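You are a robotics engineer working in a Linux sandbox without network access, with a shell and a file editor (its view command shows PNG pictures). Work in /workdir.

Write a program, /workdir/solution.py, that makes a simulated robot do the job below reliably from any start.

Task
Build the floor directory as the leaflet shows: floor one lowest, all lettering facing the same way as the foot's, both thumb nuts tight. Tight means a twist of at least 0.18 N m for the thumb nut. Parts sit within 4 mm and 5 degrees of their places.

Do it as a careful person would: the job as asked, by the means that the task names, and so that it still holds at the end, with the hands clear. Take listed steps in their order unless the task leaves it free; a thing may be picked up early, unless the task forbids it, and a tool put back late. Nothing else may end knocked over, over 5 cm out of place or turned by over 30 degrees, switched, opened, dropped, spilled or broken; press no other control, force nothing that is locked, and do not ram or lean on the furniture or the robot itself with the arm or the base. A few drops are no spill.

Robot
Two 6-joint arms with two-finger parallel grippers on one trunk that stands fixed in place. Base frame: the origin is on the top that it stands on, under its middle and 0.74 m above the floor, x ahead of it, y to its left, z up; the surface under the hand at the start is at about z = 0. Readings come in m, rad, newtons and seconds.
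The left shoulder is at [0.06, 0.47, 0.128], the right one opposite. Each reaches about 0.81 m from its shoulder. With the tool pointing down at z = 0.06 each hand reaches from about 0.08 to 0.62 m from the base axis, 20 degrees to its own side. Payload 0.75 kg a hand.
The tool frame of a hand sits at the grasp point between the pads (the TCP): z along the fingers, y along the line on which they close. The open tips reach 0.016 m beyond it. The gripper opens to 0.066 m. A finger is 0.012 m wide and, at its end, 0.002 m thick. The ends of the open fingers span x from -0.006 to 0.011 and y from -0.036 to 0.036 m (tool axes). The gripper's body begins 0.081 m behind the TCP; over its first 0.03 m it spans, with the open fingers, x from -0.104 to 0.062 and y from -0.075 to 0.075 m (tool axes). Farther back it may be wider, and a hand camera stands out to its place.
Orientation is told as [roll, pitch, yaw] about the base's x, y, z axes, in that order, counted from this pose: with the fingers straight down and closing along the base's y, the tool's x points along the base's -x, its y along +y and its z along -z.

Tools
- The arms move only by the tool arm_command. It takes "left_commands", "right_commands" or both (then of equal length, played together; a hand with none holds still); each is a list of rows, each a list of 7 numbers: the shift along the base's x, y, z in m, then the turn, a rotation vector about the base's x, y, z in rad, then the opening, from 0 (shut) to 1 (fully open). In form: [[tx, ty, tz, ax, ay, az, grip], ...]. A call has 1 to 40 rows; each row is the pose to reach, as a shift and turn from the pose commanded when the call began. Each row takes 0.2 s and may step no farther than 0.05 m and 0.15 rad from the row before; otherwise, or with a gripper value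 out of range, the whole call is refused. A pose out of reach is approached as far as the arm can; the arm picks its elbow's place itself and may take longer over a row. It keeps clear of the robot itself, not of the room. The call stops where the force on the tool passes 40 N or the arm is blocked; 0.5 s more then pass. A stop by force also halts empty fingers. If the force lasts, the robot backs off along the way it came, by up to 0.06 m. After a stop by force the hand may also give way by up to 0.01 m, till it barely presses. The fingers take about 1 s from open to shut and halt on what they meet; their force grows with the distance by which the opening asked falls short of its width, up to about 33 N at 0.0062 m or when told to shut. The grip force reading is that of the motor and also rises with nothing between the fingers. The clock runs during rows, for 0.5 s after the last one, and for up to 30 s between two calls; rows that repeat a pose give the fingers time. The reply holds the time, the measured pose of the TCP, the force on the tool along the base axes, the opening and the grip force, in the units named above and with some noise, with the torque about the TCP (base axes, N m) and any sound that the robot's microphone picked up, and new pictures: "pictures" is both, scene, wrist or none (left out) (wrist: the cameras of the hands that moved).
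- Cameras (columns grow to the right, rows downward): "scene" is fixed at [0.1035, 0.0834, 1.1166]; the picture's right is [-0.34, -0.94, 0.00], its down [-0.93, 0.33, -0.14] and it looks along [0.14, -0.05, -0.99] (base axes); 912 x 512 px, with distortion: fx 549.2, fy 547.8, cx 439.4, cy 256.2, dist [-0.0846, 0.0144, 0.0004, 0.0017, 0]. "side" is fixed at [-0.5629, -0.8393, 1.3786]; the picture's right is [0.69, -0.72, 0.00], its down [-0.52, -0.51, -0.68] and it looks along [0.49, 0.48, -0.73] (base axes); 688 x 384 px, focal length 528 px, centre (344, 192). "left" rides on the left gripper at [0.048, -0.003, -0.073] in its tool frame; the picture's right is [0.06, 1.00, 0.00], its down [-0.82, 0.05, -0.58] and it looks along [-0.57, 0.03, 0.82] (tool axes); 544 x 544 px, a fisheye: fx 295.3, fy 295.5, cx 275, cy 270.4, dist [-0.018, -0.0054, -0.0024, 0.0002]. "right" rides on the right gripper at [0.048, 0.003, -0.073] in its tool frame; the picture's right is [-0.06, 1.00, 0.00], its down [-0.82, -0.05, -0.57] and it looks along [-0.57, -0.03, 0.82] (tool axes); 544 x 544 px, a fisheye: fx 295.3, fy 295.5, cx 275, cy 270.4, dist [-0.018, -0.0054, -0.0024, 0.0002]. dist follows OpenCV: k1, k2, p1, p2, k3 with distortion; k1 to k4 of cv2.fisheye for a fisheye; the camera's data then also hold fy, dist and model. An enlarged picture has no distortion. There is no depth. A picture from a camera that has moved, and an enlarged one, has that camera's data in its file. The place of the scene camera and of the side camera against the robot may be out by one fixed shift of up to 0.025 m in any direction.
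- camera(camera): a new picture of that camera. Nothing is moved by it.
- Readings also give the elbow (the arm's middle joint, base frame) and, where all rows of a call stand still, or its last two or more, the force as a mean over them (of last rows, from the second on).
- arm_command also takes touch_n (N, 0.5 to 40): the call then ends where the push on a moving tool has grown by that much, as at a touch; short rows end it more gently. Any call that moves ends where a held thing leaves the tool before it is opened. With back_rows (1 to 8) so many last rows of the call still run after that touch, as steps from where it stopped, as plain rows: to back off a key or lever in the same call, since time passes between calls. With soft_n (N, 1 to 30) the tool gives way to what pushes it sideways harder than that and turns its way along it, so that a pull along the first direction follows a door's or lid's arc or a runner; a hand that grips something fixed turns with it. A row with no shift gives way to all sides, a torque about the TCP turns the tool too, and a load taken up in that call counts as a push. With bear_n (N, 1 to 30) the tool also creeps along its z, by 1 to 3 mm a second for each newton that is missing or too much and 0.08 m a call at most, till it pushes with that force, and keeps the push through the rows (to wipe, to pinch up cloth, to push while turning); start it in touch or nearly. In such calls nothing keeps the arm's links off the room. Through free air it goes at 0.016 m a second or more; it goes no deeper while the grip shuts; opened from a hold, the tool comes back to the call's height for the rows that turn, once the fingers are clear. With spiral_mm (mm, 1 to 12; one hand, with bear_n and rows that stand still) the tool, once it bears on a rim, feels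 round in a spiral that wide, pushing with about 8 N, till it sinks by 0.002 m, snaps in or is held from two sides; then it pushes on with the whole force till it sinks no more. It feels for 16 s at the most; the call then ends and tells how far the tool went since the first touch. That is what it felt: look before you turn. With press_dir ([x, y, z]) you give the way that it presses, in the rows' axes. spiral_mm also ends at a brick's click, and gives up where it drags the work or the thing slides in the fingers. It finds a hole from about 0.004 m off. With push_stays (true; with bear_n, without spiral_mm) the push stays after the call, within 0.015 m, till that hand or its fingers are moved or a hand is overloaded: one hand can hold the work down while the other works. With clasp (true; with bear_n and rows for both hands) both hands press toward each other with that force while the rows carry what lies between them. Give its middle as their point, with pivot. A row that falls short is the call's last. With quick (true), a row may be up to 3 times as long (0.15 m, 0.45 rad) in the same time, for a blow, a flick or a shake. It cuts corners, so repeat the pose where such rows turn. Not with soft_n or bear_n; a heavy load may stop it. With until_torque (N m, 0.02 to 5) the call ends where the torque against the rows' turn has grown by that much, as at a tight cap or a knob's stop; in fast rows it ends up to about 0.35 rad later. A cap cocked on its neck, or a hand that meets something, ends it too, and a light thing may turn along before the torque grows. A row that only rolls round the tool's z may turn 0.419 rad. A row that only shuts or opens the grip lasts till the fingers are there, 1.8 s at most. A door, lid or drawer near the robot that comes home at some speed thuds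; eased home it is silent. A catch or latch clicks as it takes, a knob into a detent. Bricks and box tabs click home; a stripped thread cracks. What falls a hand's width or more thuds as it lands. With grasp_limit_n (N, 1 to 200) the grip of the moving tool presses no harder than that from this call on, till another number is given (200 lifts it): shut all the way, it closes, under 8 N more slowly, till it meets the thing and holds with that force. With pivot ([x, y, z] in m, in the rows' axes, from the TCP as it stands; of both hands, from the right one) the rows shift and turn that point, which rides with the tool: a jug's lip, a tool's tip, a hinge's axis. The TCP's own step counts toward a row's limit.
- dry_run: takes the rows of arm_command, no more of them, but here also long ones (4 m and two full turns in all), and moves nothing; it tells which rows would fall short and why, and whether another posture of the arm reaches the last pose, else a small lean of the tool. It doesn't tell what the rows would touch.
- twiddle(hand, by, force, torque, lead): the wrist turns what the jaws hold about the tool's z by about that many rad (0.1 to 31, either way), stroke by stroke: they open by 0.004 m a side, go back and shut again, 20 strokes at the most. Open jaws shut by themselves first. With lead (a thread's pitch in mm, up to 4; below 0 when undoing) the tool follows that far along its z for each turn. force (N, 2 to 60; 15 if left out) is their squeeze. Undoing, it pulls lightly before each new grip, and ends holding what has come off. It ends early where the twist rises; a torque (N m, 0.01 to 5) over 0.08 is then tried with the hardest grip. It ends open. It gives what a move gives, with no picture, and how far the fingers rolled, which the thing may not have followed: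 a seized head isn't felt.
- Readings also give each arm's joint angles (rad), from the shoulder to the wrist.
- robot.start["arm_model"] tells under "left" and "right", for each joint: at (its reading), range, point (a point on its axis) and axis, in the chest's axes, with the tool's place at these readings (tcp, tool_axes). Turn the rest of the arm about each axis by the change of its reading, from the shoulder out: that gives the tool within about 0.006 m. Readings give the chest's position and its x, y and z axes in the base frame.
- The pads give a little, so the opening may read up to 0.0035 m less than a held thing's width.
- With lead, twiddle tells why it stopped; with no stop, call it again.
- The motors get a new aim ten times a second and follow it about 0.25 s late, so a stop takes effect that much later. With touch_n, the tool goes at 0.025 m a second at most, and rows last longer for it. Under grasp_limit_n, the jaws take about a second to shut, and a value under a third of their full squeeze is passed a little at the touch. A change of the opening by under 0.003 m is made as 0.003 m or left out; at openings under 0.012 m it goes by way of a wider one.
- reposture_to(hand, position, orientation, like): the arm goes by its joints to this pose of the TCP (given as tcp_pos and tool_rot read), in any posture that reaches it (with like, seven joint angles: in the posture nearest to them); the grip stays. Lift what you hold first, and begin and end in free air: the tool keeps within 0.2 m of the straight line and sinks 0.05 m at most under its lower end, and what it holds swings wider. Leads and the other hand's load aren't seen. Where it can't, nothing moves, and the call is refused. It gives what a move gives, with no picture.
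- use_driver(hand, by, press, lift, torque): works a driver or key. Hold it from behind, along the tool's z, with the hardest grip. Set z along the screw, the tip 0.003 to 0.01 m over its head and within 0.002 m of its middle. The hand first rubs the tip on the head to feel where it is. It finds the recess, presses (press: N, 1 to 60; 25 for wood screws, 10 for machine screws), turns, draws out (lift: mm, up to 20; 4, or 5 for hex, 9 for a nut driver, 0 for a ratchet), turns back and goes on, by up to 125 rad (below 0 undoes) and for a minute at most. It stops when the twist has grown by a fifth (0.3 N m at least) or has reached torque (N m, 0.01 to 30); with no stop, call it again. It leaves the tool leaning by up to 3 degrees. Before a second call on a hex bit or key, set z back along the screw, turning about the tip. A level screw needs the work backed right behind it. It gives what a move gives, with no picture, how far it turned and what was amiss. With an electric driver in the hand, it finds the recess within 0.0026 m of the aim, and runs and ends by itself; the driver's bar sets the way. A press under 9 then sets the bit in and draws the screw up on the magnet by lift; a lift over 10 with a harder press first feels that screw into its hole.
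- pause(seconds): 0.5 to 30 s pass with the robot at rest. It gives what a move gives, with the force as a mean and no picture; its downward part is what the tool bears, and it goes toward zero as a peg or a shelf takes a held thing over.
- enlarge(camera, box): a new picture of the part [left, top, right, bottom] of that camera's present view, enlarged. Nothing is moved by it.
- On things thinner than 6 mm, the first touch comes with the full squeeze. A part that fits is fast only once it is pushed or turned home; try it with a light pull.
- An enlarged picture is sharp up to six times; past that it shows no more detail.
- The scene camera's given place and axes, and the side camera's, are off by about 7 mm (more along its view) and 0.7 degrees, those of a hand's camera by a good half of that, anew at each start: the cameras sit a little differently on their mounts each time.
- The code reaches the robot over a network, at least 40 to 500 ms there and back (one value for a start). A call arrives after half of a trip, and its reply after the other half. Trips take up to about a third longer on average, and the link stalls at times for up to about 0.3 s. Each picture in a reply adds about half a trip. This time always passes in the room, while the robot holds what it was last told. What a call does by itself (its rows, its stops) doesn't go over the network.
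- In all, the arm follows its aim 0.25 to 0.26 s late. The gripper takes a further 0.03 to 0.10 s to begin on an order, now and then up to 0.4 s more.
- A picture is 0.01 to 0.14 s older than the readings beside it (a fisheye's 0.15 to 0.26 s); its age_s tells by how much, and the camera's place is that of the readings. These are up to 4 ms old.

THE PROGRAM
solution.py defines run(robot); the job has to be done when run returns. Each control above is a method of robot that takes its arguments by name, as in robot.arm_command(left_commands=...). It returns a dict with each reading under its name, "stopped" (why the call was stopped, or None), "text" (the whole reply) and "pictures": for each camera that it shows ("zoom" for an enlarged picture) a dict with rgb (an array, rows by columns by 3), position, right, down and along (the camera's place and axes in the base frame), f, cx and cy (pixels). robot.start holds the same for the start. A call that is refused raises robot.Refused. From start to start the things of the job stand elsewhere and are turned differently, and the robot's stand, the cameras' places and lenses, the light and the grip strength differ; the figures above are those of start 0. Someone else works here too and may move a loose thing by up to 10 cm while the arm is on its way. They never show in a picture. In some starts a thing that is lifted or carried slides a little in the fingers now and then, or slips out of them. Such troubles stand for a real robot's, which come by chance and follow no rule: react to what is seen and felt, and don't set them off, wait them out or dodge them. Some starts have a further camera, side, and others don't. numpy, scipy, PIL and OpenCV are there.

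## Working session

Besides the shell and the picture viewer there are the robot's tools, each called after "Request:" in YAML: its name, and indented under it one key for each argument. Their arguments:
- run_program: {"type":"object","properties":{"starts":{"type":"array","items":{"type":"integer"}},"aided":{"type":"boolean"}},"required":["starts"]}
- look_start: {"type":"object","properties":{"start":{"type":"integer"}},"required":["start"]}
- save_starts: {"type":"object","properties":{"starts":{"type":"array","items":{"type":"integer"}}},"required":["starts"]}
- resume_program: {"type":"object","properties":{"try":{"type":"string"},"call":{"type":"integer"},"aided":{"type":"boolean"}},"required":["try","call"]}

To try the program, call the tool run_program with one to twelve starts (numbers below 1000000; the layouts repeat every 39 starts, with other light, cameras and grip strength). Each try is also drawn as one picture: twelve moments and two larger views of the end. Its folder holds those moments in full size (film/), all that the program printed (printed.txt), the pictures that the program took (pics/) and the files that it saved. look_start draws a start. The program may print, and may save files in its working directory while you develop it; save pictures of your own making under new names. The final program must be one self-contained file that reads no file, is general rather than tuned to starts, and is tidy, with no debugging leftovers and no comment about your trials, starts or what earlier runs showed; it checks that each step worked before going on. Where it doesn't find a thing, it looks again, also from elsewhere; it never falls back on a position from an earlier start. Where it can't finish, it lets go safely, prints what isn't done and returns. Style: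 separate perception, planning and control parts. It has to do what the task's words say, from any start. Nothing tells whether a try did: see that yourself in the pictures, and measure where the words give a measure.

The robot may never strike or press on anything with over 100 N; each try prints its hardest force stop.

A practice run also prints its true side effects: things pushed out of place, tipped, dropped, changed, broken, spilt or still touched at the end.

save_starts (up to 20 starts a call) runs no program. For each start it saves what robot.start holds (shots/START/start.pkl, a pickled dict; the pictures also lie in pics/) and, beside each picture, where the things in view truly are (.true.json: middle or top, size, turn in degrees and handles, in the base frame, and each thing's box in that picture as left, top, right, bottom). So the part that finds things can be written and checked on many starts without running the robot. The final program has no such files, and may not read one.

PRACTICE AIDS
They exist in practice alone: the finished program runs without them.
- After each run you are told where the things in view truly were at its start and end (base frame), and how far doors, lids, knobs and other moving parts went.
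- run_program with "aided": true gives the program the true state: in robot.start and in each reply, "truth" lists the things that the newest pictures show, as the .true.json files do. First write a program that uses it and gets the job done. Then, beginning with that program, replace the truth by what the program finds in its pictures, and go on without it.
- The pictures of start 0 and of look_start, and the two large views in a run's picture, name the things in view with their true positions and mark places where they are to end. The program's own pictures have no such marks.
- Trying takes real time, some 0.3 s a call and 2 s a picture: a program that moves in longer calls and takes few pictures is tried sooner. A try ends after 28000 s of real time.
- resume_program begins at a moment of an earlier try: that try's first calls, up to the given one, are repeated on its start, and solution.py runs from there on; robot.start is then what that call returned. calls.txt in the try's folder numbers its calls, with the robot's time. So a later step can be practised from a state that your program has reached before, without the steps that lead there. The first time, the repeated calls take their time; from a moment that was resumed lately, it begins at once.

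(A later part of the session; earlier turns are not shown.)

```bash
cd /workdir; ls; wc -l src/*; ls runs | tail -15; cat build.sh b.sh
```

```text
__pycache__
b.sh
build.sh
dev
err.pkl
exp
layouts.pkl
mk.sh
mont.py
pics
runs
shots
solution.py
src
start0
v
   139 src/a_head.py
    56 src/b_arm.py
   252 src/c_fit.py
   157 src/d_parts.py
   129 src/e_search.py
   295 src/f_belief.py
   255 src/g_survey.py
   187 src/h_room.py
   254 src/i_grasp.py
   180 src/j_mate.py
   123 src/k_control.py
   227 src/l_crew.py
   317 src/m_fitter.py
   124 src/n_job.py
  2695 total
019_start2
020_start2
021_start2
022_start100
022_start101
022_start102
022_start103
022_start104
022_start105
022_start106
022_start107
022_start108
022_start109
022_start110
022_start111
#!/bin/bash
# build.sh [extra files]: solution.py = src + extras
cat src/*.py "$@" > solution.py && python3 -m py_compile solution.py
#!/bin/bash
# b.sh 'python settings': development build with hooks
echo "$1" > /tmp/set.py; ./build.sh dev/hooks.py /tmp/set.py
```

```bash
cd /workdir; cat src/a_head.py src/b_arm.py src/c_fit.py
```

```text
"""Builds the floor directory: two posts, seven slats, the top rail, two thumb nuts, the welcome plate.

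The arms' readings are off by millimetres and degrees, so every grasp and every mating is aimed by
fitting the parts' edges in the pictures, relative to the fingers that the same pictures show.

Parts of this file: geometry, perception, planning, control, and the job itself.
"""
import collections
import contextlib
import functools
import itertools

import cv2
import numpy as np
from scipy.optimize import linear_sum_assignment
from scipy.spatial import ConvexHull
from scipy.spatial.transform import Rotation

# ======================================================================================================
# Geometry
# ======================================================================================================

DEG = np.pi / 180
MM = 0.001
HANDS = ("left", "right")
EX, EY, EZ = np.eye(3)
DOWN = np.diag([-1.0, 1.0, -1.0])
BOX_CORNERS = np.array(list(itertools.product((-1, 1), repeat=3)))


def turn(vector):
    """Rotation matrix of a rotation vector."""
    x, y, z = vector
    angle = (x * x + y * y + z * z) ** 0.5
    if angle < 1e-12:
        return np.eye(3)
    k = np.array([[0, -z, y], [z, 0, -x], [-y, x, 0]]) / angle
    return np.eye(3) + np.sin(angle) * k + (1 - np.cos(angle)) * (k @ k)


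def turn_vector(matrix):
    return Rotation.from_matrix(matrix[:3, :3]).as_rotvec()


def rot_x(angle):
    return turn((angle, 0, 0))


def rot_y(angle):
    return turn((0, angle, 0))


def rot_z(angle):
    return turn((0, 0, angle))


def frame(rotation=None, origin=(0, 0, 0)):
    pose = np.eye(4)
    if rotation is not None:
        pose[:3, :3] = rotation
    pose[:3, 3] = origin
    return pose


def shift(x=0.0, y=0.0, z=0.0):
    return frame(None, (x, y, z))


def flat_pose(x, y, yaw, z=0.0):
    return frame(rot_z(yaw), (x, y, z))


def inverse(pose):
    back = pose[:3, :3].T
    return frame(back, -back @ pose[:3, 3])


def apply(pose, points):
    return np.asarray(points, float) @ pose[:3, :3].T + pose[:3, 3]


def small_move(six, about=(0, 0, 0)):
    """A shift (first three numbers) and a turn (last three) about a point."""
    rotation = turn(six[3:])
    return frame(rotation, six[:3] + np.asarray(about) - rotation @ about)


def adjoint(pose):
    """Takes a small move in this frame to the same move in the outer frame, about that frame's origin."""
    rotation = pose[:3, :3]
    return np.block([[rotation, np.cross(pose[:3, 3], rotation.T).T], [np.zeros((3, 3)), rotation]])


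def difference(goal, pose):
    """Shift and turn, in base axes, that take pose to goal."""
    return np.r_[goal[:3, 3] - pose[:3, 3], turn_vector(goal[:3, :3] @ pose[:3, :3].T)]


def displaced(pose, six):
    return frame(turn(six[3:]) @ pose[:3, :3], pose[:3, 3] + six[:3])


def between(start, goal, share):
    return displaced(start, share * difference(goal, start))


def raised(pose, height):
    return shift(z=height) @ pose


def along_x(places, y, z):
    return [np.array([x, y, z]) for x in places]


def spread(shift_mm, turn_degrees):
    """Six standard deviations, in m and rad; each argument is one number or three."""
    return np.r_[np.ones(3) * shift_mm * MM, np.ones(3) * turn_degrees * DEG]


def norm(vector):
    return float(np.linalg.norm(vector))


def unit(vector):
    return np.asarray(vector, float) / norm(vector)


def wrap(angle):
    return (angle + np.pi) % (2 * np.pi) - np.pi


def yaw_of(pose):
    return float(np.arctan2(pose[1, 0], pose[0, 0]))


def lean_of(pose):
    return float(np.arccos(np.clip(pose[2, 2], -1, 1)))


SHOULDER = {"left": np.array([0.06, 0.47, 0.1279]), "right": np.array([0.06, -0.47, 0.1279])}
JOINT_SIGN = {"left": np.array([-1, 1, 1, -1, 1, -1]), "right": np.ones(6)}
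JOINT_LOW = np.array([-3.054, -1.815, 0.035, -3.054, -1.832, -3.054])
JOINT_HIGH = np.array([3.054, 1.221, 3.106, 3.054, 2.199, 3.054])
UPPER_ARM, FOREARM, HAND_LENGTH = np.array([0.06, 0.0, 0.3]), 0.3, 0.1997


def arm_chain(hand, q):
    """The tool's pose at these six joint angles, a point on each joint's axis, and the axes."""
    swing = rot_z(q[0])
    elbow = SHOULDER[hand] + swing @ rot_y(q[1]) @ UPPER_ARM
    forearm = swing @ rot_y(q[1] + q[2]) @ rot_z(q[3])
    wrist = elbow + FOREARM * forearm[:, 2]
    tool = forearm @ rot_y(q[4]) @ rot_z(q[5])
    points = np.array([SHOULDER[hand], SHOULDER[hand], elbow, wrist, wrist, wrist])
    axes = np.array([EZ, swing[:, 1], swing[:, 1], forearm[:, 2], forearm[:, 1], tool[:, 2]])
    return frame(tool, wrist + HAND_LENGTH * tool[:, 2]), points, axes


def tool_at(hand, q):
    return arm_chain(hand, q)[0]


def jacobian(hand, q):
    tool, points, axes = arm_chain(hand, q)
    return np.hstack([np.cross(axes, tool[:3, 3] - points), axes]).T


def joints_for(hand, tool, near=None):
    """Joint angles, elbow up, for a pose of the tool; None beyond the arm's length."""
    wrist = tool[:3, 3] - HAND_LENGTH * tool[:3, 2] - SHOULDER[hand]
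    span, upper, bend = norm(wrist), norm(UPPER_ARM), np.arctan2(UPPER_ARM[0], UPPER_ARM[2])
    if not 0.05 < span < upper + FOREARM:
        return None
    swing = np.arctan2(wrist[1], wrist[0])
    lift = np.arctan2(norm(wrist[:2]), wrist[2]) - bend
    lift -= np.arccos((upper ** 2 + span ** 2 - FOREARM ** 2) / (2 * upper * span))
    elbow = np.pi + bend - np.arccos((upper ** 2 + FOREARM ** 2 - span ** 2) / (2 * upper * FOREARM))
    rest = (rot_z(swing) @ rot_y(lift + elbow)).T @ tool[:3, :3]
    twist, pitch = np.arctan2(rest[1, 2], rest[0, 2]), np.arccos(np.clip(rest[2, 2], -1, 1))
    roll = np.arctan2(rest[2, 1], -rest[2, 0])
    plain = np.array([swing, lift, elbow, twist, pitch, roll])
    flipped = np.array([swing, lift, elbow, wrap(twist + np.pi), -pitch, wrap(roll + np.pi)])
    if near is None or np.abs(plain - near).sum() <= np.abs(flipped - near).sum():
        return plain
    return flipped


def camera_mount(hand):
    """The hand camera's pose in the tool's frame, as built."""
    side = 1 if hand == "left" else -1
    axes = np.array([[0.0597 * side, 0.9982, 0], [-0.8165, 0.0488 * side, -0.5753], [-0.5743, 0.0343 * side, 0.8179]])
    u, _, v = np.linalg.svd(axes.T)
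    return frame(u @ v, (0.0478, -0.0029 * side, -0.0729))


# ======================================================================================================
# Perception: pictures and the fitting of edges
# ======================================================================================================

class View:
    """One picture with its lens. Points are given in the camera's frame: right, down, along."""

    def __init__(self, picture):
        self.rgb = np.asarray(picture["rgb"])
        self.size = np.array(self.rgb.shape[1::-1])
        self.focal = np.array([picture["f"], picture.get("fy", picture["f"])])
        self.centre = np.array([picture["cx"], picture["cy"]])
        self.dist = picture.get("dist")
        self.fisheye = picture.get("model") == "fisheye"
        u, _, v = np.linalg.svd(np.array([picture[k] for k in ("right", "down", "along")]).T)
        self.given = frame(u @ v, picture["position"])
        self.tone = cv2.GaussianBlur(np.sqrt(self.rgb.astype(np.float32) / 255 + 0.01), (0, 0), 0.7)
        self.logs = cv2.GaussianBlur(np.log(self.rgb.astype(np.float32) + 8), (0, 0), 0.7)

    def project(self, points):
        x, y, z = points[..., 0], points[..., 1], points[..., 2]
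        if self.fisheye:
            radius = np.hypot(x, y) + 1e-12
            angle = np.arctan2(radius, z)
            a2, k = angle * angle, self.dist
            scale = angle * (1 + a2 * (k[0] + a2 * (k[1] + a2 * (k[2] + a2 * k[3])))) / radius
            x, y = x * scale, y * scale
        else:
            z = np.maximum(z, 1e-4)
            x, y = x / z, y / z
            if self.dist is not None:
                k1, k2, p1, p2, k3 = self.dist
                r2 = np.minimum(x * x + y * y, 2.0)
                scale = 1 + r2 * (k1 + r2 * (k2 + r2 * k3))
                x, y = (x * scale + 2 * p1 * x * y + p2 * (r2 + 2 * x * x),
                        y * scale + p1 * (r2 + 2 * y * y) + 2 * p2 * x * y)
        return np.stack([x, y], -1) * self.focal + self.centre - 0.5

    def shows(self, points, margin=3):
        pixels = self.project(points)
        inside = ((pixels > margin) & (pixels < self.size - 1 - margin)).all(-1) & (points[..., 2] > 0.005)
        if self.fisheye:
            inside &= np.linalg.norm(pixels - self.centre, axis=-1) < 1.01 * self.focal[0]
        return inside

    def sample(self, image, pixels):
        pixels = pixels.astype(np.float32)
        grid = pixels.reshape(len(pixels), -1, 2)
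        values = cv2.remap(image, grid[..., 0], grid[..., 1], cv2.INTER_LINEAR, borderMode=cv2.BORDER_REPLICATE)
        return values.reshape(pixels.shape[:-1] + image.shape[2:])

    def colours(self, points):
        return self.sample(self.logs, self.project(points))

    def edges_across(self, pixels, normals, reach, count=6):
        """The clearest edges on a search line through each pixel: their offsets and strengths (0 to 1)."""
        steps = np.arange(-reach - 2, reach + 3)
        tangents = normals[:, ::-1] * (1, -1)
        line = pixels[:, None] + steps[None, :, None] * normals[:, None]
        strips = np.array([self.sample(self.tone, line + t * tangents[:, None]) for t in (-3, -1.5, 0, 1.5, 3)])
        profile = strips.mean(0)
        slope = np.linalg.norm(profile[:, 2:] - profile[:, :-2], axis=-1)
        skew = np.linalg.norm(strips[-1] - strips[0], axis=-1)[:, 2:-2] / 3
        before, here, after = slope[:, :-2], slope[:, 1:-1], slope[:, 2:]
        clear = np.maximum(here - 1.5 * skew - 0.006, 0) * ((here > before) & (here >= after))
        fine = 0.5 * (before - after) / np.minimum(before - 2 * here + after, -1e-9)
        best = np.argsort(-clear, axis=1)[:, :count]
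        offsets = np.take_along_axis(steps[2:-2] + np.clip(fine, -0.5, 0.5), best, 1)
        strength = np.take_along_axis(clear, best, 1)
        top = strength[:, :1] + 1e-9
        return offsets, strength / (strength + 0.012) * (0.6 + 0.4 * strength / top)


class Shape:
    """A rigid thing in its own frame: edges to look for, convex solids that hide what is behind them,
    and blocks (pose and half sizes) that the arms keep clear of."""

    def __init__(self):
        self.lines, self.rods, self.solids, self.blocks = [], [], [], []

    def line(self, *corners, step=0.000499):
        for a, b in zip(corners, corners[1:]):
            a, b = np.array(a, float), np.array(b, float)
            count = max(2, int(norm(b - a) / step))
            along = (np.arange(count)[:, None] + 0.5) / count
            self.lines.append((a + along * (b - a), np.tile(unit(b - a), (count, 1))))
        return self

    def outline(self, corners, z):
        return self.line(*[(x, y, z) for x, y in list(corners) + [corners[0]]])

    def rectangle(self, x0, x1, y0, y1, z):
        return self.outline([(x0, y0), (x1, y0), (x1, y1), (x0, y1)], z)

    def ring(self, x, y, z, radius):
        angle = np.linspace(0, 2 * np.pi, 120, endpoint=False)
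        cos, sin = np.cos(angle), np.sin(angle)
        self.lines.append((np.c_[x + radius * cos, y + radius * sin, z + 0 * cos], np.c_[-sin, cos, 0 * cos]))
        return self

    def solid(self, x0, x1, y0, y1, z0, z1):
        self.solids.append((np.vstack([np.eye(3), -np.eye(3)]), np.array([x1, y1, z1, -x0, -y0, -z0])))
        return self

    def block(self, x0, x1, y0, y1, z0, z1, pose=np.eye(4)):
        low, high = np.array([x0, y0, z0]), np.array([x1, y1, z1])
        self.blocks.append((pose @ shift(*(low + high) / 2), (high - low) / 2))
        return self

    def box(self, x0, x1, y0, y1, z0, z1, bottom=True):
        self.rectangle(x0, x1, y0, y1, z1)
        if bottom:
            self.rectangle(x0, x1, y0, y1, z0)
        for x, y in itertools.product((x0, x1), (y0, y1)):
            self.line((x, y, z0), (x, y, z1))
        return self.solid(x0, x1, y0, y1, z0, z1)

    def rod(self, radius, z0, z1):
        """An upright cylinder round the z axis; the lines of its outline depend on the viewpoint."""
        self.rods.append((np.eye(4), radius, z0, z1))
        angle = np.arange(16) * np.pi / 8
        sides = np.vstack([np.c_[np.cos(angle), np.sin(angle), 0 * angle], EZ, -EZ])
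        self.solids.append((sides, np.r_[np.full(16, 0.98 * radius), z1, -z0]))
        return self

    def add(self, other, pose):
        rotation, origin = pose[:3, :3], pose[:3, 3]
        self.lines += [(apply(pose, points), directions @ rotation.T) for points, directions in other.lines]
        self.rods += [(pose @ rod[0], *rod[1:]) for rod in other.rods]
        self.solids += [(normals @ rotation.T, limits + normals @ rotation.T @ origin) for normals, limits in other.solids]
        return self

    def edges_from(self, eye):
        """Points on the edges, their directions and the number of their line, for an eye in this frame."""
        lines = list(self.lines)
        for pose, radius, z0, z1 in self.rods:
            x, y, _ = apply(inverse(pose), eye)
            if np.hypot(x, y) > 1.2 * radius:
                for angle in np.arctan2(y, x) + np.array([-1, 1]) * np.arccos(radius / np.hypot(x, y)):
                    ends = [(radius * np.cos(angle), radius * np.sin(angle), z) for z in (z0, z1)]
                    lines += Shape().line(*apply(pose, ends)).lines
        numbers = np.concatenate([np.full(len(points), k) for k, (points, _) in enumerate(lines)])
        return np.vstack([p for p, _ in lines]), np.vstack([d for _, d in lines]), numbers

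    def hides(self, eye, points, grow=-0.00005):
        """Which of the points lie behind or inside this shape, seen from the eye (all in this frame)."""
        hidden = np.zeros(len(points), bool)
        rays = points - eye
        for normals, limits in self.solids:
            room = limits + grow - normals @ eye
            rate = rays @ normals.T
            at = room / np.where(np.abs(rate) < 1e-12, 1e-12, rate)
            enter = np.where(rate < -1e-12, at, 0).max(1)
            leave = np.where(rate >= -1e-12, at, 1).min(1)
            hidden |= np.maximum(enter, 0) < np.minimum(leave, 1)
        return hidden


class Fit:
    """Lays a shape's edges on a picture's edges. The shape is expected at the pose guess (camera frame),
    give or take a small move with the covariance doubt; hidden(points) tells what lies behind other things.
    Results: pose, x and cov (the move, in units of the doubt), count (edge points in view), match (the
    share of them that was found) and score."""

    NOISE, BEVEL = 2.0, 0.0002

    def __init__(self, view, shape, guess, doubt, hidden=None, starts=30, spacing=5):
        self.view, self.shape, self.guess, self.hidden, self.spacing = view, shape, guess, hidden, spacing
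        self.root, self.x, self.cov = np.linalg.cholesky(doubt), np.zeros(6), np.eye(6)
        for reach, tries in ((None, starts), (9, min(starts, 8)), (4, 1)):
            if not self._measure(reach):
                self.count, self.match, self.score = 0, 0.0, 0.0
                break
            self._settle(tries)
        self.pose = self.place(self.x)

    def place(self, x):
        return self.guess @ small_move(self.root @ x)

    @staticmethod
    def outline(view, shape, pose, hidden, spacing):
        """Evenly spaced points on the edges that should be seen, with their pixels, normals and line numbers."""
        eye = inverse(pose)[:3, 3]
        points, directions, numbers = shape.edges_from(eye)
        seen = apply(pose, points)
        keep = view.shows(seen)
        points, directions, numbers, seen = points[keep], directions[keep], numbers[keep], seen[keep]
        pixels = view.project(seen)
        if len(points):
            step = np.r_[0, np.linalg.norm(np.diff(pixels, axis=0), axis=1) * (np.diff(numbers) == 0)]
            keep = np.diff(np.floor(np.cumsum(step) / spacing), prepend=0) > 0
            keep[keep] = ~shape.hides(eye, points[keep])
            if hidden and keep.any():
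                keep[keep] = ~hidden(seen[keep])
            points, directions, pixels, numbers = points[keep], directions[keep], pixels[keep], numbers[keep]
        along = view.project(apply(pose, points + 1e-4 * directions)) - pixels
        along /= np.linalg.norm(along, axis=1, keepdims=True) + 1e-12
        return points, pixels, along[:, ::-1] * (1, -1), numbers

    def _measure(self, reach):
        """Linearise the edges' motion about x and collect the picture's edges near them."""
        pose = self.place(self.x)
        points, pixels, normals, self.numbers = self.outline(self.view, self.shape, pose, self.hidden, self.spacing)
        self.count = len(points)
        if self.count < 6:
            return False
        moved = np.array([self.view.project(apply(self.place(self.x + 0.01 * e), points)) for e in np.eye(6)])
        self.slope = ((moved - pixels) * normals).sum(-1).T / 0.01
        self.reach = reach or int(np.clip(3 * np.percentile(np.linalg.norm(self.slope, axis=1), 80), 6, 80))
        self.offset, self.strength = self.view.edges_across(pixels, normals, self.reach)
        self.bevel = np.hypot(0.25, self.BEVEL * self.view.focal[0] / np.linalg.norm(apply(pose, points), axis=1).mean())
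        return True

    def _support(self, moves, blur):
        """For trial moves of x: each point's best edge, as its support (0 to 1) and its offset."""
        gap = self.offset[None] - (moves @ self.slope.T)[..., None]
        support = self.strength[None] * np.exp(-0.5 * np.minimum((gap / blur) ** 2, 60))
        best = support.argmax(-1)
        return support.max(-1), self.offset[np.arange(self.count)[None], best]

    def _settle(self, tries):
        """Climb from several starts, with ever less blur, and keep the best summit."""
        moves = np.zeros((1, 6))
        if tries > 1:
            typical = np.sqrt((self.slope ** 2).sum(1).mean())
            pool = np.random.default_rng(0).normal(size=(16 * tries, 6)) * min(1.2, self.reach / (2.5 * typical))
            every = slice(None, None, 1 + self.count // 200)
            gap = self.offset[None, every] - (pool @ self.slope[every].T)[..., None]
            rough = (self.strength[None, every] / (1 + (gap / (self.reach / 8)) ** 2)).max(-1).sum(1)
            moves = np.vstack([moves, pool[np.argsort(-rough)[:tries]]])
        for stage, blur in enumerate(np.geomspace(max(self.reach / 5, 1.5), 1.0, 12 if tries > 1 else 6)):
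            support, target = self._support(moves, blur)
            if stage in (4, 8) and len(moves) > 4:
                keep = np.argsort(-support.sum(1))[:max(4, len(moves) // 3)]
                moves, support, target = moves[keep], support[keep], target[keep]
            trust = support / max(self.NOISE, blur) ** 2
            normal = (self.slope.T[None] * trust[:, None]) @ self.slope + np.eye(6)
            moves = np.linalg.solve(normal, ((trust * target) @ self.slope - self.x)[..., None])[..., 0]
        support, target = self._support(moves, 1.2)
        scores = support.sum(1) - ((self.x + moves) ** 2).sum(1)
        best = int(scores.argmax())
        self.score, self.match = float(scores[best]), float((support[best] > 0.2).mean())
        self.x = self.x + (moves[best] if tries > 1 else self._weigh(support[best] / self.NOISE ** 2, target[best]))

    def _weigh(self, trust, target):
        """The last move. An edge is rounded, so a whole line may show a little to one side, however long it is."""
        lines = (self.numbers == np.unique(self.numbers)[:, None]) * trust
        shared = (lines @ self.slope).T / (lines.sum(1) + self.bevel ** -2)
        self.cov = np.linalg.inv((self.slope.T * trust) @ self.slope - shared @ lines @ self.slope + np.eye(6))
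        return self.cov @ ((trust * target) @ self.slope - shared @ lines @ target - self.x)
```

```bash
cd /workdir; cat src/d_parts.py src/e_search.py
```

```text
# ======================================================================================================
# Perception: the shapes of the parts and of the hand
# ======================================================================================================
# Each part's frame lies under its middle, x along its length, z up; lettering faces its -y.
# A post's x points out of its groove.

SOCKET_X, SOCKET_HALF, SOCKET_FLOOR, FOOT_TOP = 0.108, 0.0104, 0.008, 0.036
POST_LENGTH, STUD_TIP, POST_HALF, GROOVE_HALF = 0.211, 0.2334, 0.010, 0.0037
HOLDER_X, HOLDER_FLOOR, HOLDER_TOP = 0.035, 0.006, 0.030
SLAT_HALF, SLAT_HEIGHT, THICKNESS = 0.104, 0.026, 0.006
PLATE_HALF, PLATE_HEIGHT = 0.075, 0.045
RAIL_THICKNESS, RAIL_HEIGHT = 0.010, 0.020
NUT_RADIUS, NUT_HEIGHT, THREAD_LENGTH, THREAD_PITCH = 0.0133, 0.018, 0.006, 0.001
RACK_FLOOR, RACK_SLOTS = 0.006, np.arange(8) * 0.03 - 0.105
CARD_HALF, CARD_DEPTH, CARD_RIDGE = 0.21, 0.0965, np.array([0, 0.0375, 0.265])
POST_TOP = SOCKET_FLOOR + POST_LENGTH
FLOOR_COLOURS = ("red", "orange", "yellow", "green", "blue", "purple", "grey")


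def foot_shape():
    shape = Shape().box(-0.14, 0.14, -0.0547, 0.0547, 0, SOCKET_FLOOR)
    shape.box(-0.13, 0.13, -0.02, 0.02, SOCKET_FLOOR, FOOT_TOP)
    for x in (-SOCKET_X, SOCKET_X):
        shape.rectangle(x - SOCKET_HALF, x + SOCKET_HALF, -SOCKET_HALF, SOCKET_HALF, FOOT_TOP)
    return shape.block(-0.14, 0.14, -0.055, 0.055, 0, SOCKET_FLOOR).block(-0.13, 0.13, -0.02, 0.02, 0, FOOT_TOP)


def post_shape():
    h, groove, back = POST_HALF, GROOVE_HALF, POST_HALF - 0.007
    corners = [(-h, -h), (h, -h), (h, -groove), (back, -groove), (back, groove), (h, groove), (h, h), (-h, h)]
    shape = Shape().outline(corners, POST_LENGTH).outline(corners, 0)
    for x, y in corners:
        shape.line((x, y, 0), (x, y, POST_LENGTH))
    shape.solid(-h, back, -h, h, 0, POST_LENGTH)
    shape.solid(-h, h, groove, h, 0, POST_LENGTH).solid(-h, h, -h, -groove, 0, POST_LENGTH)
    shape.block(-h, h, -h, h, 0, POST_LENGTH).block(-0.003, 0.003, -0.003, 0.003, POST_LENGTH, STUD_TIP)
    return shape.rod(0.003, POST_LENGTH, STUD_TIP - 0.001).ring(0, 0, STUD_TIP, 0.002)


def board_shape(half, height):
    shape = Shape().box(-half + 0.0002, half - 0.0002, -0.00285, 0.00285, 0.0001, height - 0.0001)
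    return shape.block(-half, half, -THICKNESS / 2, THICKNESS / 2, 0, height)


def rail_shape():
    shape = Shape().box(-0.126, 0.126, -0.0129, 0.0129, 0, RAIL_THICKNESS)
    shape.box(-0.0798, 0.0798, -0.0076, 0.0076, RAIL_THICKNESS, RAIL_HEIGHT)
    shape.rectangle(-0.0762, 0.0762, -0.004, 0.004, RAIL_HEIGHT).block(-0.126, 0.126, -0.013, 0.013, 0, RAIL_HEIGHT)
    return shape.ring(-SOCKET_X, 0, RAIL_THICKNESS, 0.004).ring(SOCKET_X, 0, RAIL_THICKNESS, 0.004)


def nut_shape():
    shape = Shape().rod(NUT_RADIUS, 0.006, NUT_HEIGHT).rod(0.0073, 0, 0.006)
    shape.ring(0, 0, NUT_HEIGHT, NUT_RADIUS).ring(0, 0, 0.006, NUT_RADIUS)
    shape.block(-0.0125, 0.0125, -0.0125, 0.0125, 0, NUT_HEIGHT)
    return shape.ring(0, 0, 0, 0.0073).ring(0, 0, NUT_HEIGHT, 0.0031)


def rack_shape():
    shape = Shape().box(-0.085, 0.085, -0.125, 0.125, 0, RACK_FLOOR)
    walls = np.r_[-0.125, np.c_[RACK_SLOTS - 0.004, RACK_SLOTS + 0.004].ravel(), 0.125].reshape(-1, 2)
    for x, (y0, y1) in itertools.product((-0.062, 0.062), walls):
        shape.box(x - 0.007, x + 0.007, y0, y1, RACK_FLOOR, 0.014, bottom=False)
    return shape.block(-0.085, 0.085, -0.125, 0.125, 0, 0.014)


def full_rack_shape():
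    """The rack before it is known which board stands where."""
    shape = Shape().box(-0.085, 0.085, -0.125, 0.125, 0, RACK_FLOOR).block(-0.104, 0.104, -0.125, 0.125, 0, 0.051)
    for y in RACK_SLOTS[1:-1]:
        shape.add(board_shape(SLAT_HALF, SLAT_HEIGHT), shift(0, y, RACK_FLOOR))
    return shape


def holder_shape(full=False):
    """The posts' holder; if full, with posts whose grooves are not yet known."""
    shape = Shape().box(-0.07, 0.07, -0.035, 0.035, 0, HOLDER_TOP).block(-0.07, 0.07, -0.035, 0.035, 0, HOLDER_TOP)
    for x in (-HOLDER_X, HOLDER_X) if full else ():
        sides = x - POST_HALF, x + POST_HALF, -POST_HALF, POST_HALF, HOLDER_TOP
        shape.box(*sides, HOLDER_FLOOR + POST_LENGTH).block(*sides, HOLDER_FLOOR + STUD_TIP)
    return shape


def leaflet_shape():
    """A tent card; its blocks allow for its place being known only roughly."""
    half, front, ridge, back = CARD_HALF, np.array([0, -CARD_DEPTH, 0]), CARD_RIDGE, np.array([0, CARD_DEPTH, 0])
    shape = Shape().line(front - half * EX, front + half * EX, ridge + half * EX, ridge - half * EX, front - half * EX)
    shape.solids.append(hull([point + side * half * EX for point in (front, ridge, back) for side in (-1, 1)]))
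    for foot in (front, back):
        slope = frame(rot_x(np.arctan2(foot[1] - ridge[1], ridge[2])), foot)
        shape.block(-half - 0.008, half + 0.008, -0.006, 0.006, 0, norm(ridge - foot) + 0.005, slope)
    return shape


def hull(points):
    planes = np.unique(ConvexHull(points).equations.round(7), axis=0)
    return planes[:, :3], -planes[:, 3]


FOOT, POST, RAIL, NUT = foot_shape(), post_shape(), rail_shape(), nut_shape()
SLAT, PLATE = board_shape(SLAT_HALF, SLAT_HEIGHT), board_shape(PLATE_HALF, PLATE_HEIGHT)
RACK, FULL_RACK, HOLDER, FULL_HOLDER = rack_shape(), full_rack_shape(), holder_shape(), holder_shape(full=True)
LEAFLET = leaflet_shape()

OPENING = 0.066
TIP = np.array([0.0038, 0.0, 0.0158])


@functools.lru_cache(maxsize=64)
def finger_shape(gap):
    """Both fingers in the tool's frame, at this opening."""
    shape = Shape()
    for side in (-1, 1):
        def at(x, z, out=0.0):
            return x * MM, side * (gap / 2 + (out - 0.44 + 0.1015 * (16.65 - z)) * MM), z * MM

        shape.line(at(18.4, -34.4), at(8.8, 15.8), at(-1.1, 15.8), at(-23.7, -46.4))
        shape.line(at(10.0, -39.4), at(2.5, -1.7), at(-15.9, -52.4))
        shape.line(at(8.8, 15.8, 1.2), at(17.2, -27.4, 16.7))
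        shape.solids.append(hull([at(8.8, 15.8), at(-1.1, 15.8), at(8.8, 15.8, 1.4), at(-1.1, 15.8, 1.4),
                                  at(19, -37), at(-26, -52), at(19, -37, 20), at(-26, -52, 20)]))
        shape.solids.append(hull([at(x, z, out) for out in (0, 21) for x, z in
                                  ((19, -37), (25, -45), (26, -55), (18, -60), (18, -80), (-18, -80), (-26, -54))]))
    return shape.solid(-0.02, 0.02, -0.075, 0.075, -0.11, -0.0765)


# Balls (x, y, z, radius) that enclose the hand, in the tool's frame; a finger's y counts from its inner face.
FINGER_BALLS = MM * np.array([(4, 1, 11, 5.5), (3.5, 3, 2, 8), (2, 7, -12, 12), (0, 11, -30, 17), (-2, 15, -52, 23)])
HAND_BALLS = MM * np.array(
    [(0, y, -94, 23) for y in (-55, -28, 0, 28, 55)] + [(0, 0, -125, 34), (0, 0, -160, 34), (0, 0, -200, 42)]
    + [(-50, 0, -115, 26), (-88, -8, -113, 28), (-88, 8, -113, 28), (48, 0, -80, 17), (40, 0, -100, 22)])
FINGERS = 2 * len(FINGER_BALLS)


def hand_balls(gap):
    finger = FINGER_BALLS + (0, gap / 2, 0, 0)
    return np.vstack([finger, finger * (1, -1, 1, 1), HAND_BALLS])


def moved_balls(pose, balls):
    return np.c_[apply(pose, balls[:, :3]), balls[:, 3]]


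def link_balls(points):
    """Balls round the forearm (six) and the upper arm (five), from the points on the joints' axes."""
    shoulder, elbow, wrist = points[1:4]
    fore, upper = np.linspace(0.87, 0.12, 6)[:, None], np.linspace(1, 0, 5)[:, None]
    return np.c_[np.vstack([elbow + fore * (wrist - elbow), shoulder + upper * (elbow - shoulder)]),
                 MM * np.array([36, 30, 34, 36, 44, 52, 58, 56, 48, 48, 66])]


def balls_hide(balls, eye, points):
    rays, towards = points - eye, balls[:, :3] - eye
    share = np.clip(towards @ rays.T / (rays ** 2).sum(1), 0, 1)
    return (np.linalg.norm(towards[:, None] - share[..., None] * rays, axis=-1) < balls[:, 3:]).any(0)


# ======================================================================================================
# Perception: searching the table
# ======================================================================================================

def dark(colours):
    return colours.mean(-1) < -0.5


def wooden(colours):
    return colours[..., 0] - colours[..., 2] > 0.25


def plain(colours):
    return (np.abs(colours[..., 0] - colours[..., 2]) < 0.11) & (np.abs(colours.mean(-1) + 0.1) < 0.4)


class TopView:
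    """A picture redrawn as seen from straight above, in which shapes that rest on the table are sought.
    Colours are logarithms, counted from the table's."""

    CELL, CORNER, SIZE = 0.0025, np.array([-0.08, -0.66]), (340, 528)

    def __init__(self, view, camera, hidden):
        self.view, self.back, self.levels = view, inverse(camera), {}
        self.grid = self.CORNER + self.CELL * np.stack(np.indices(self.SIZE), -1)
        seen = self.seen(0.0)[2::4, 2::4]
        shown = view.shows(seen) & (np.abs(self.grid[2::4, 2::4, 0] - 0.33) < 0.4)
        shown[shown] = ~hidden(seen[shown])
        self.shown = np.kron(shown, np.ones((4, 4), bool))
        self.table = table_colour(view, camera, hidden)
        self.bare = self.tinted(plain, 0.0)

    def tinted(self, tint, height):
        """1 where the colour is of this tint, -1 where it is not, 0 where nothing is seen."""
        return np.where(tint(self.view.colours(self.seen(height)) - self.table), 1, -1).astype(np.float32) * self.shown

    def seen(self, height):
        return apply(self.back, np.dstack([self.grid, np.full(self.SIZE, height)]))

    def edges(self, height):
        """Edge strength (0 to 1) times cosine and sine of twice, and of four times, the edge's direction."""
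        level = round(height / 0.004)
        if level not in self.levels:
            image = self.view.colours(self.seen(level * 0.004))
            across_y, across_x = cv2.Sobel(image, -1, 1, 0) / 8, cv2.Sobel(image, -1, 0, 1) / 8
            parts = [(across_y ** 2 - across_x ** 2).sum(-1), -2 * (across_x * across_y).sum(-1)]
            twice = (cv2.GaussianBlur(parts[0], (0, 0), 0.9) + 1j * cv2.GaussianBlur(parts[1], (0, 0), 0.9)) * self.shown
            size = np.abs(twice) + 1e-12
            strength = np.sqrt(size) / (np.sqrt(size) + 0.03)
            maps = [strength * (twice / size) ** n / n for n in (1, 2)]
            self.levels[level] = np.array([part for m in maps for part in (m.real, m.imag)], np.float32)
        return self.levels[level]

    def candidates(self, shape, rest, tint, allowed, count):
        """The likeliest poses, within the mask allowed, of a shape that rests on the table as rest says.
        Its edges show, it has the tint, and the table round it is bare."""
        eye = apply(inverse(rest), (0, 0, 5.0))
        points, directions, _ = shape.edges_from(eye)
        keep = ~shape.hides(eye, points)
        points, directions = apply(rest, points[keep]), directions[keep] @ rest[:3, :3].T
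        level = np.flatnonzero((np.abs(directions[:, 2]) < 0.1) & (points[:, 2] < 0.06))
        half = np.abs(points[level, :2]).max(0)
        chosen = level[np.linspace(0, len(level) - 1, 48).astype(int)]
        points, headings = points[chosen], np.arctan2(directions[chosen, 1], directions[chosen, 0])
        rim = np.array([(u, v) for u in np.linspace(-1, 1, 5) for v in np.linspace(-1, 1, 5) if max(abs(u), abs(v)) == 1])
        regions = [(self.bare, rim * (half + 0.012))]
        if tint:
            regions.append((self.tinted(tint, points[:, 2].mean()), rim * half * np.resize((0.7, 0.5), (16, 1))))
        best, best_yaw = np.zeros(self.SIZE, np.float32), np.zeros(self.SIZE)
        for yaw in np.arange(0, (np.pi if norm(half) > 0.03 else 0.01), 0.007 / norm(half)):
            total, spin = np.zeros(self.SIZE, np.float32), rot_z(yaw)[:2, :2].T
            for point, angle in zip(points, headings + yaw):
                weights = np.float32([np.cos(2 * angle), np.sin(2 * angle), np.cos(4 * angle), np.sin(4 * angle)])
                total += self.fetched(np.tensordot(weights, self.edges(point[2]), 1), point[:2] @ spin)
            for image, spots in regions:
                share = sum(self.fetched(image, spot) for spot in spots @ spin)
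                total += np.where(share > 2, share, -100)
            better = total > best
            best[better], best_yaw[better] = total[better], yaw
        best[~allowed] = 0
        poses, floor = [], 0.6 * best.max()
        while len(poses) < count and best.max() > floor:
            cell = np.unravel_index(best.argmax(), self.SIZE)
            poses.append(flat_pose(*self.grid[cell], best_yaw[cell]) @ rest)
            best[np.linalg.norm(self.grid - self.grid[cell], axis=-1) < 0.012] = 0
        return poses

    def fetched(self, image, offset):
        return np.roll(image, -np.round(offset / self.CELL).astype(int), (0, 1))


def table_colour(view, camera, hidden):
    spots = np.array([(x, y, 0) for x in np.arange(0.05, 0.6, 0.02) for y in np.arange(-0.5, 0.5, 0.02)])
    seen = apply(inverse(camera), spots)
    seen = seen[view.shows(seen) & ~hidden(seen)]
    if not len(seen):
        return np.median(view.logs, (0, 1))
    colours = view.colours(seen)
    bluer = colours[:, 2] - colours[:, 0]
    return np.median(colours[bluer >= np.percentile(bluer, 45)], 0)


class CardSearch:
    """Gathers evidence for the leaflet's pose: along its outline, paper is lighter and warmer than the rest."""

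    def __init__(self):
        ranges = np.arange(0.4, 0.8, 0.01), np.arange(-0.3, 0.3, 0.01), np.arange(-120, -59, 3) * DEG
        self.places = np.array(np.meshgrid(*ranges), np.float32).reshape(3, -1).T
        self.votes = np.zeros(len(self.places))

    def add(self, view, camera):
        points, directions, _ = LEAFLET.edges_from(np.zeros(3))
        inward = np.cross(np.cross(EX, unit(CARD_RIDGE + CARD_DEPTH * EY)), directions[20::64])
        paper = cv2.morphologyEx(view.logs @ np.float32([1.3, 0.4, -0.7]), cv2.MORPH_CLOSE, np.ones((25, 25)))
        paper[view.logs.mean(-1) < np.percentile(view.logs.mean(-1), 80) - 0.8] = np.nan
        x, y, yaw = self.places.T
        for point, way in zip(points[20::64], inward):
            tones = []
            for u, v, z in (point + 0.008 * way, point - 0.008 * way):
                spots = np.c_[x + u * np.cos(yaw) - v * np.sin(yaw), y + u * np.sin(yaw) + v * np.cos(yaw), z + 0 * x]
                seen = apply(inverse(camera), spots).reshape(-1, 21, 3)
                tones.append(np.where(view.shows(seen), view.sample(paper, view.project(seen)), np.nan).ravel())
            self.votes += np.nan_to_num(np.clip((tones[0] - tones[1]) / 0.12, -1, 1) - 0.3)

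    def best(self):
        good = self.votes >= self.votes.max() - 1.5
        return flat_pose(*self.places[good].mean(0)) if self.votes.max() > 5 else None
```

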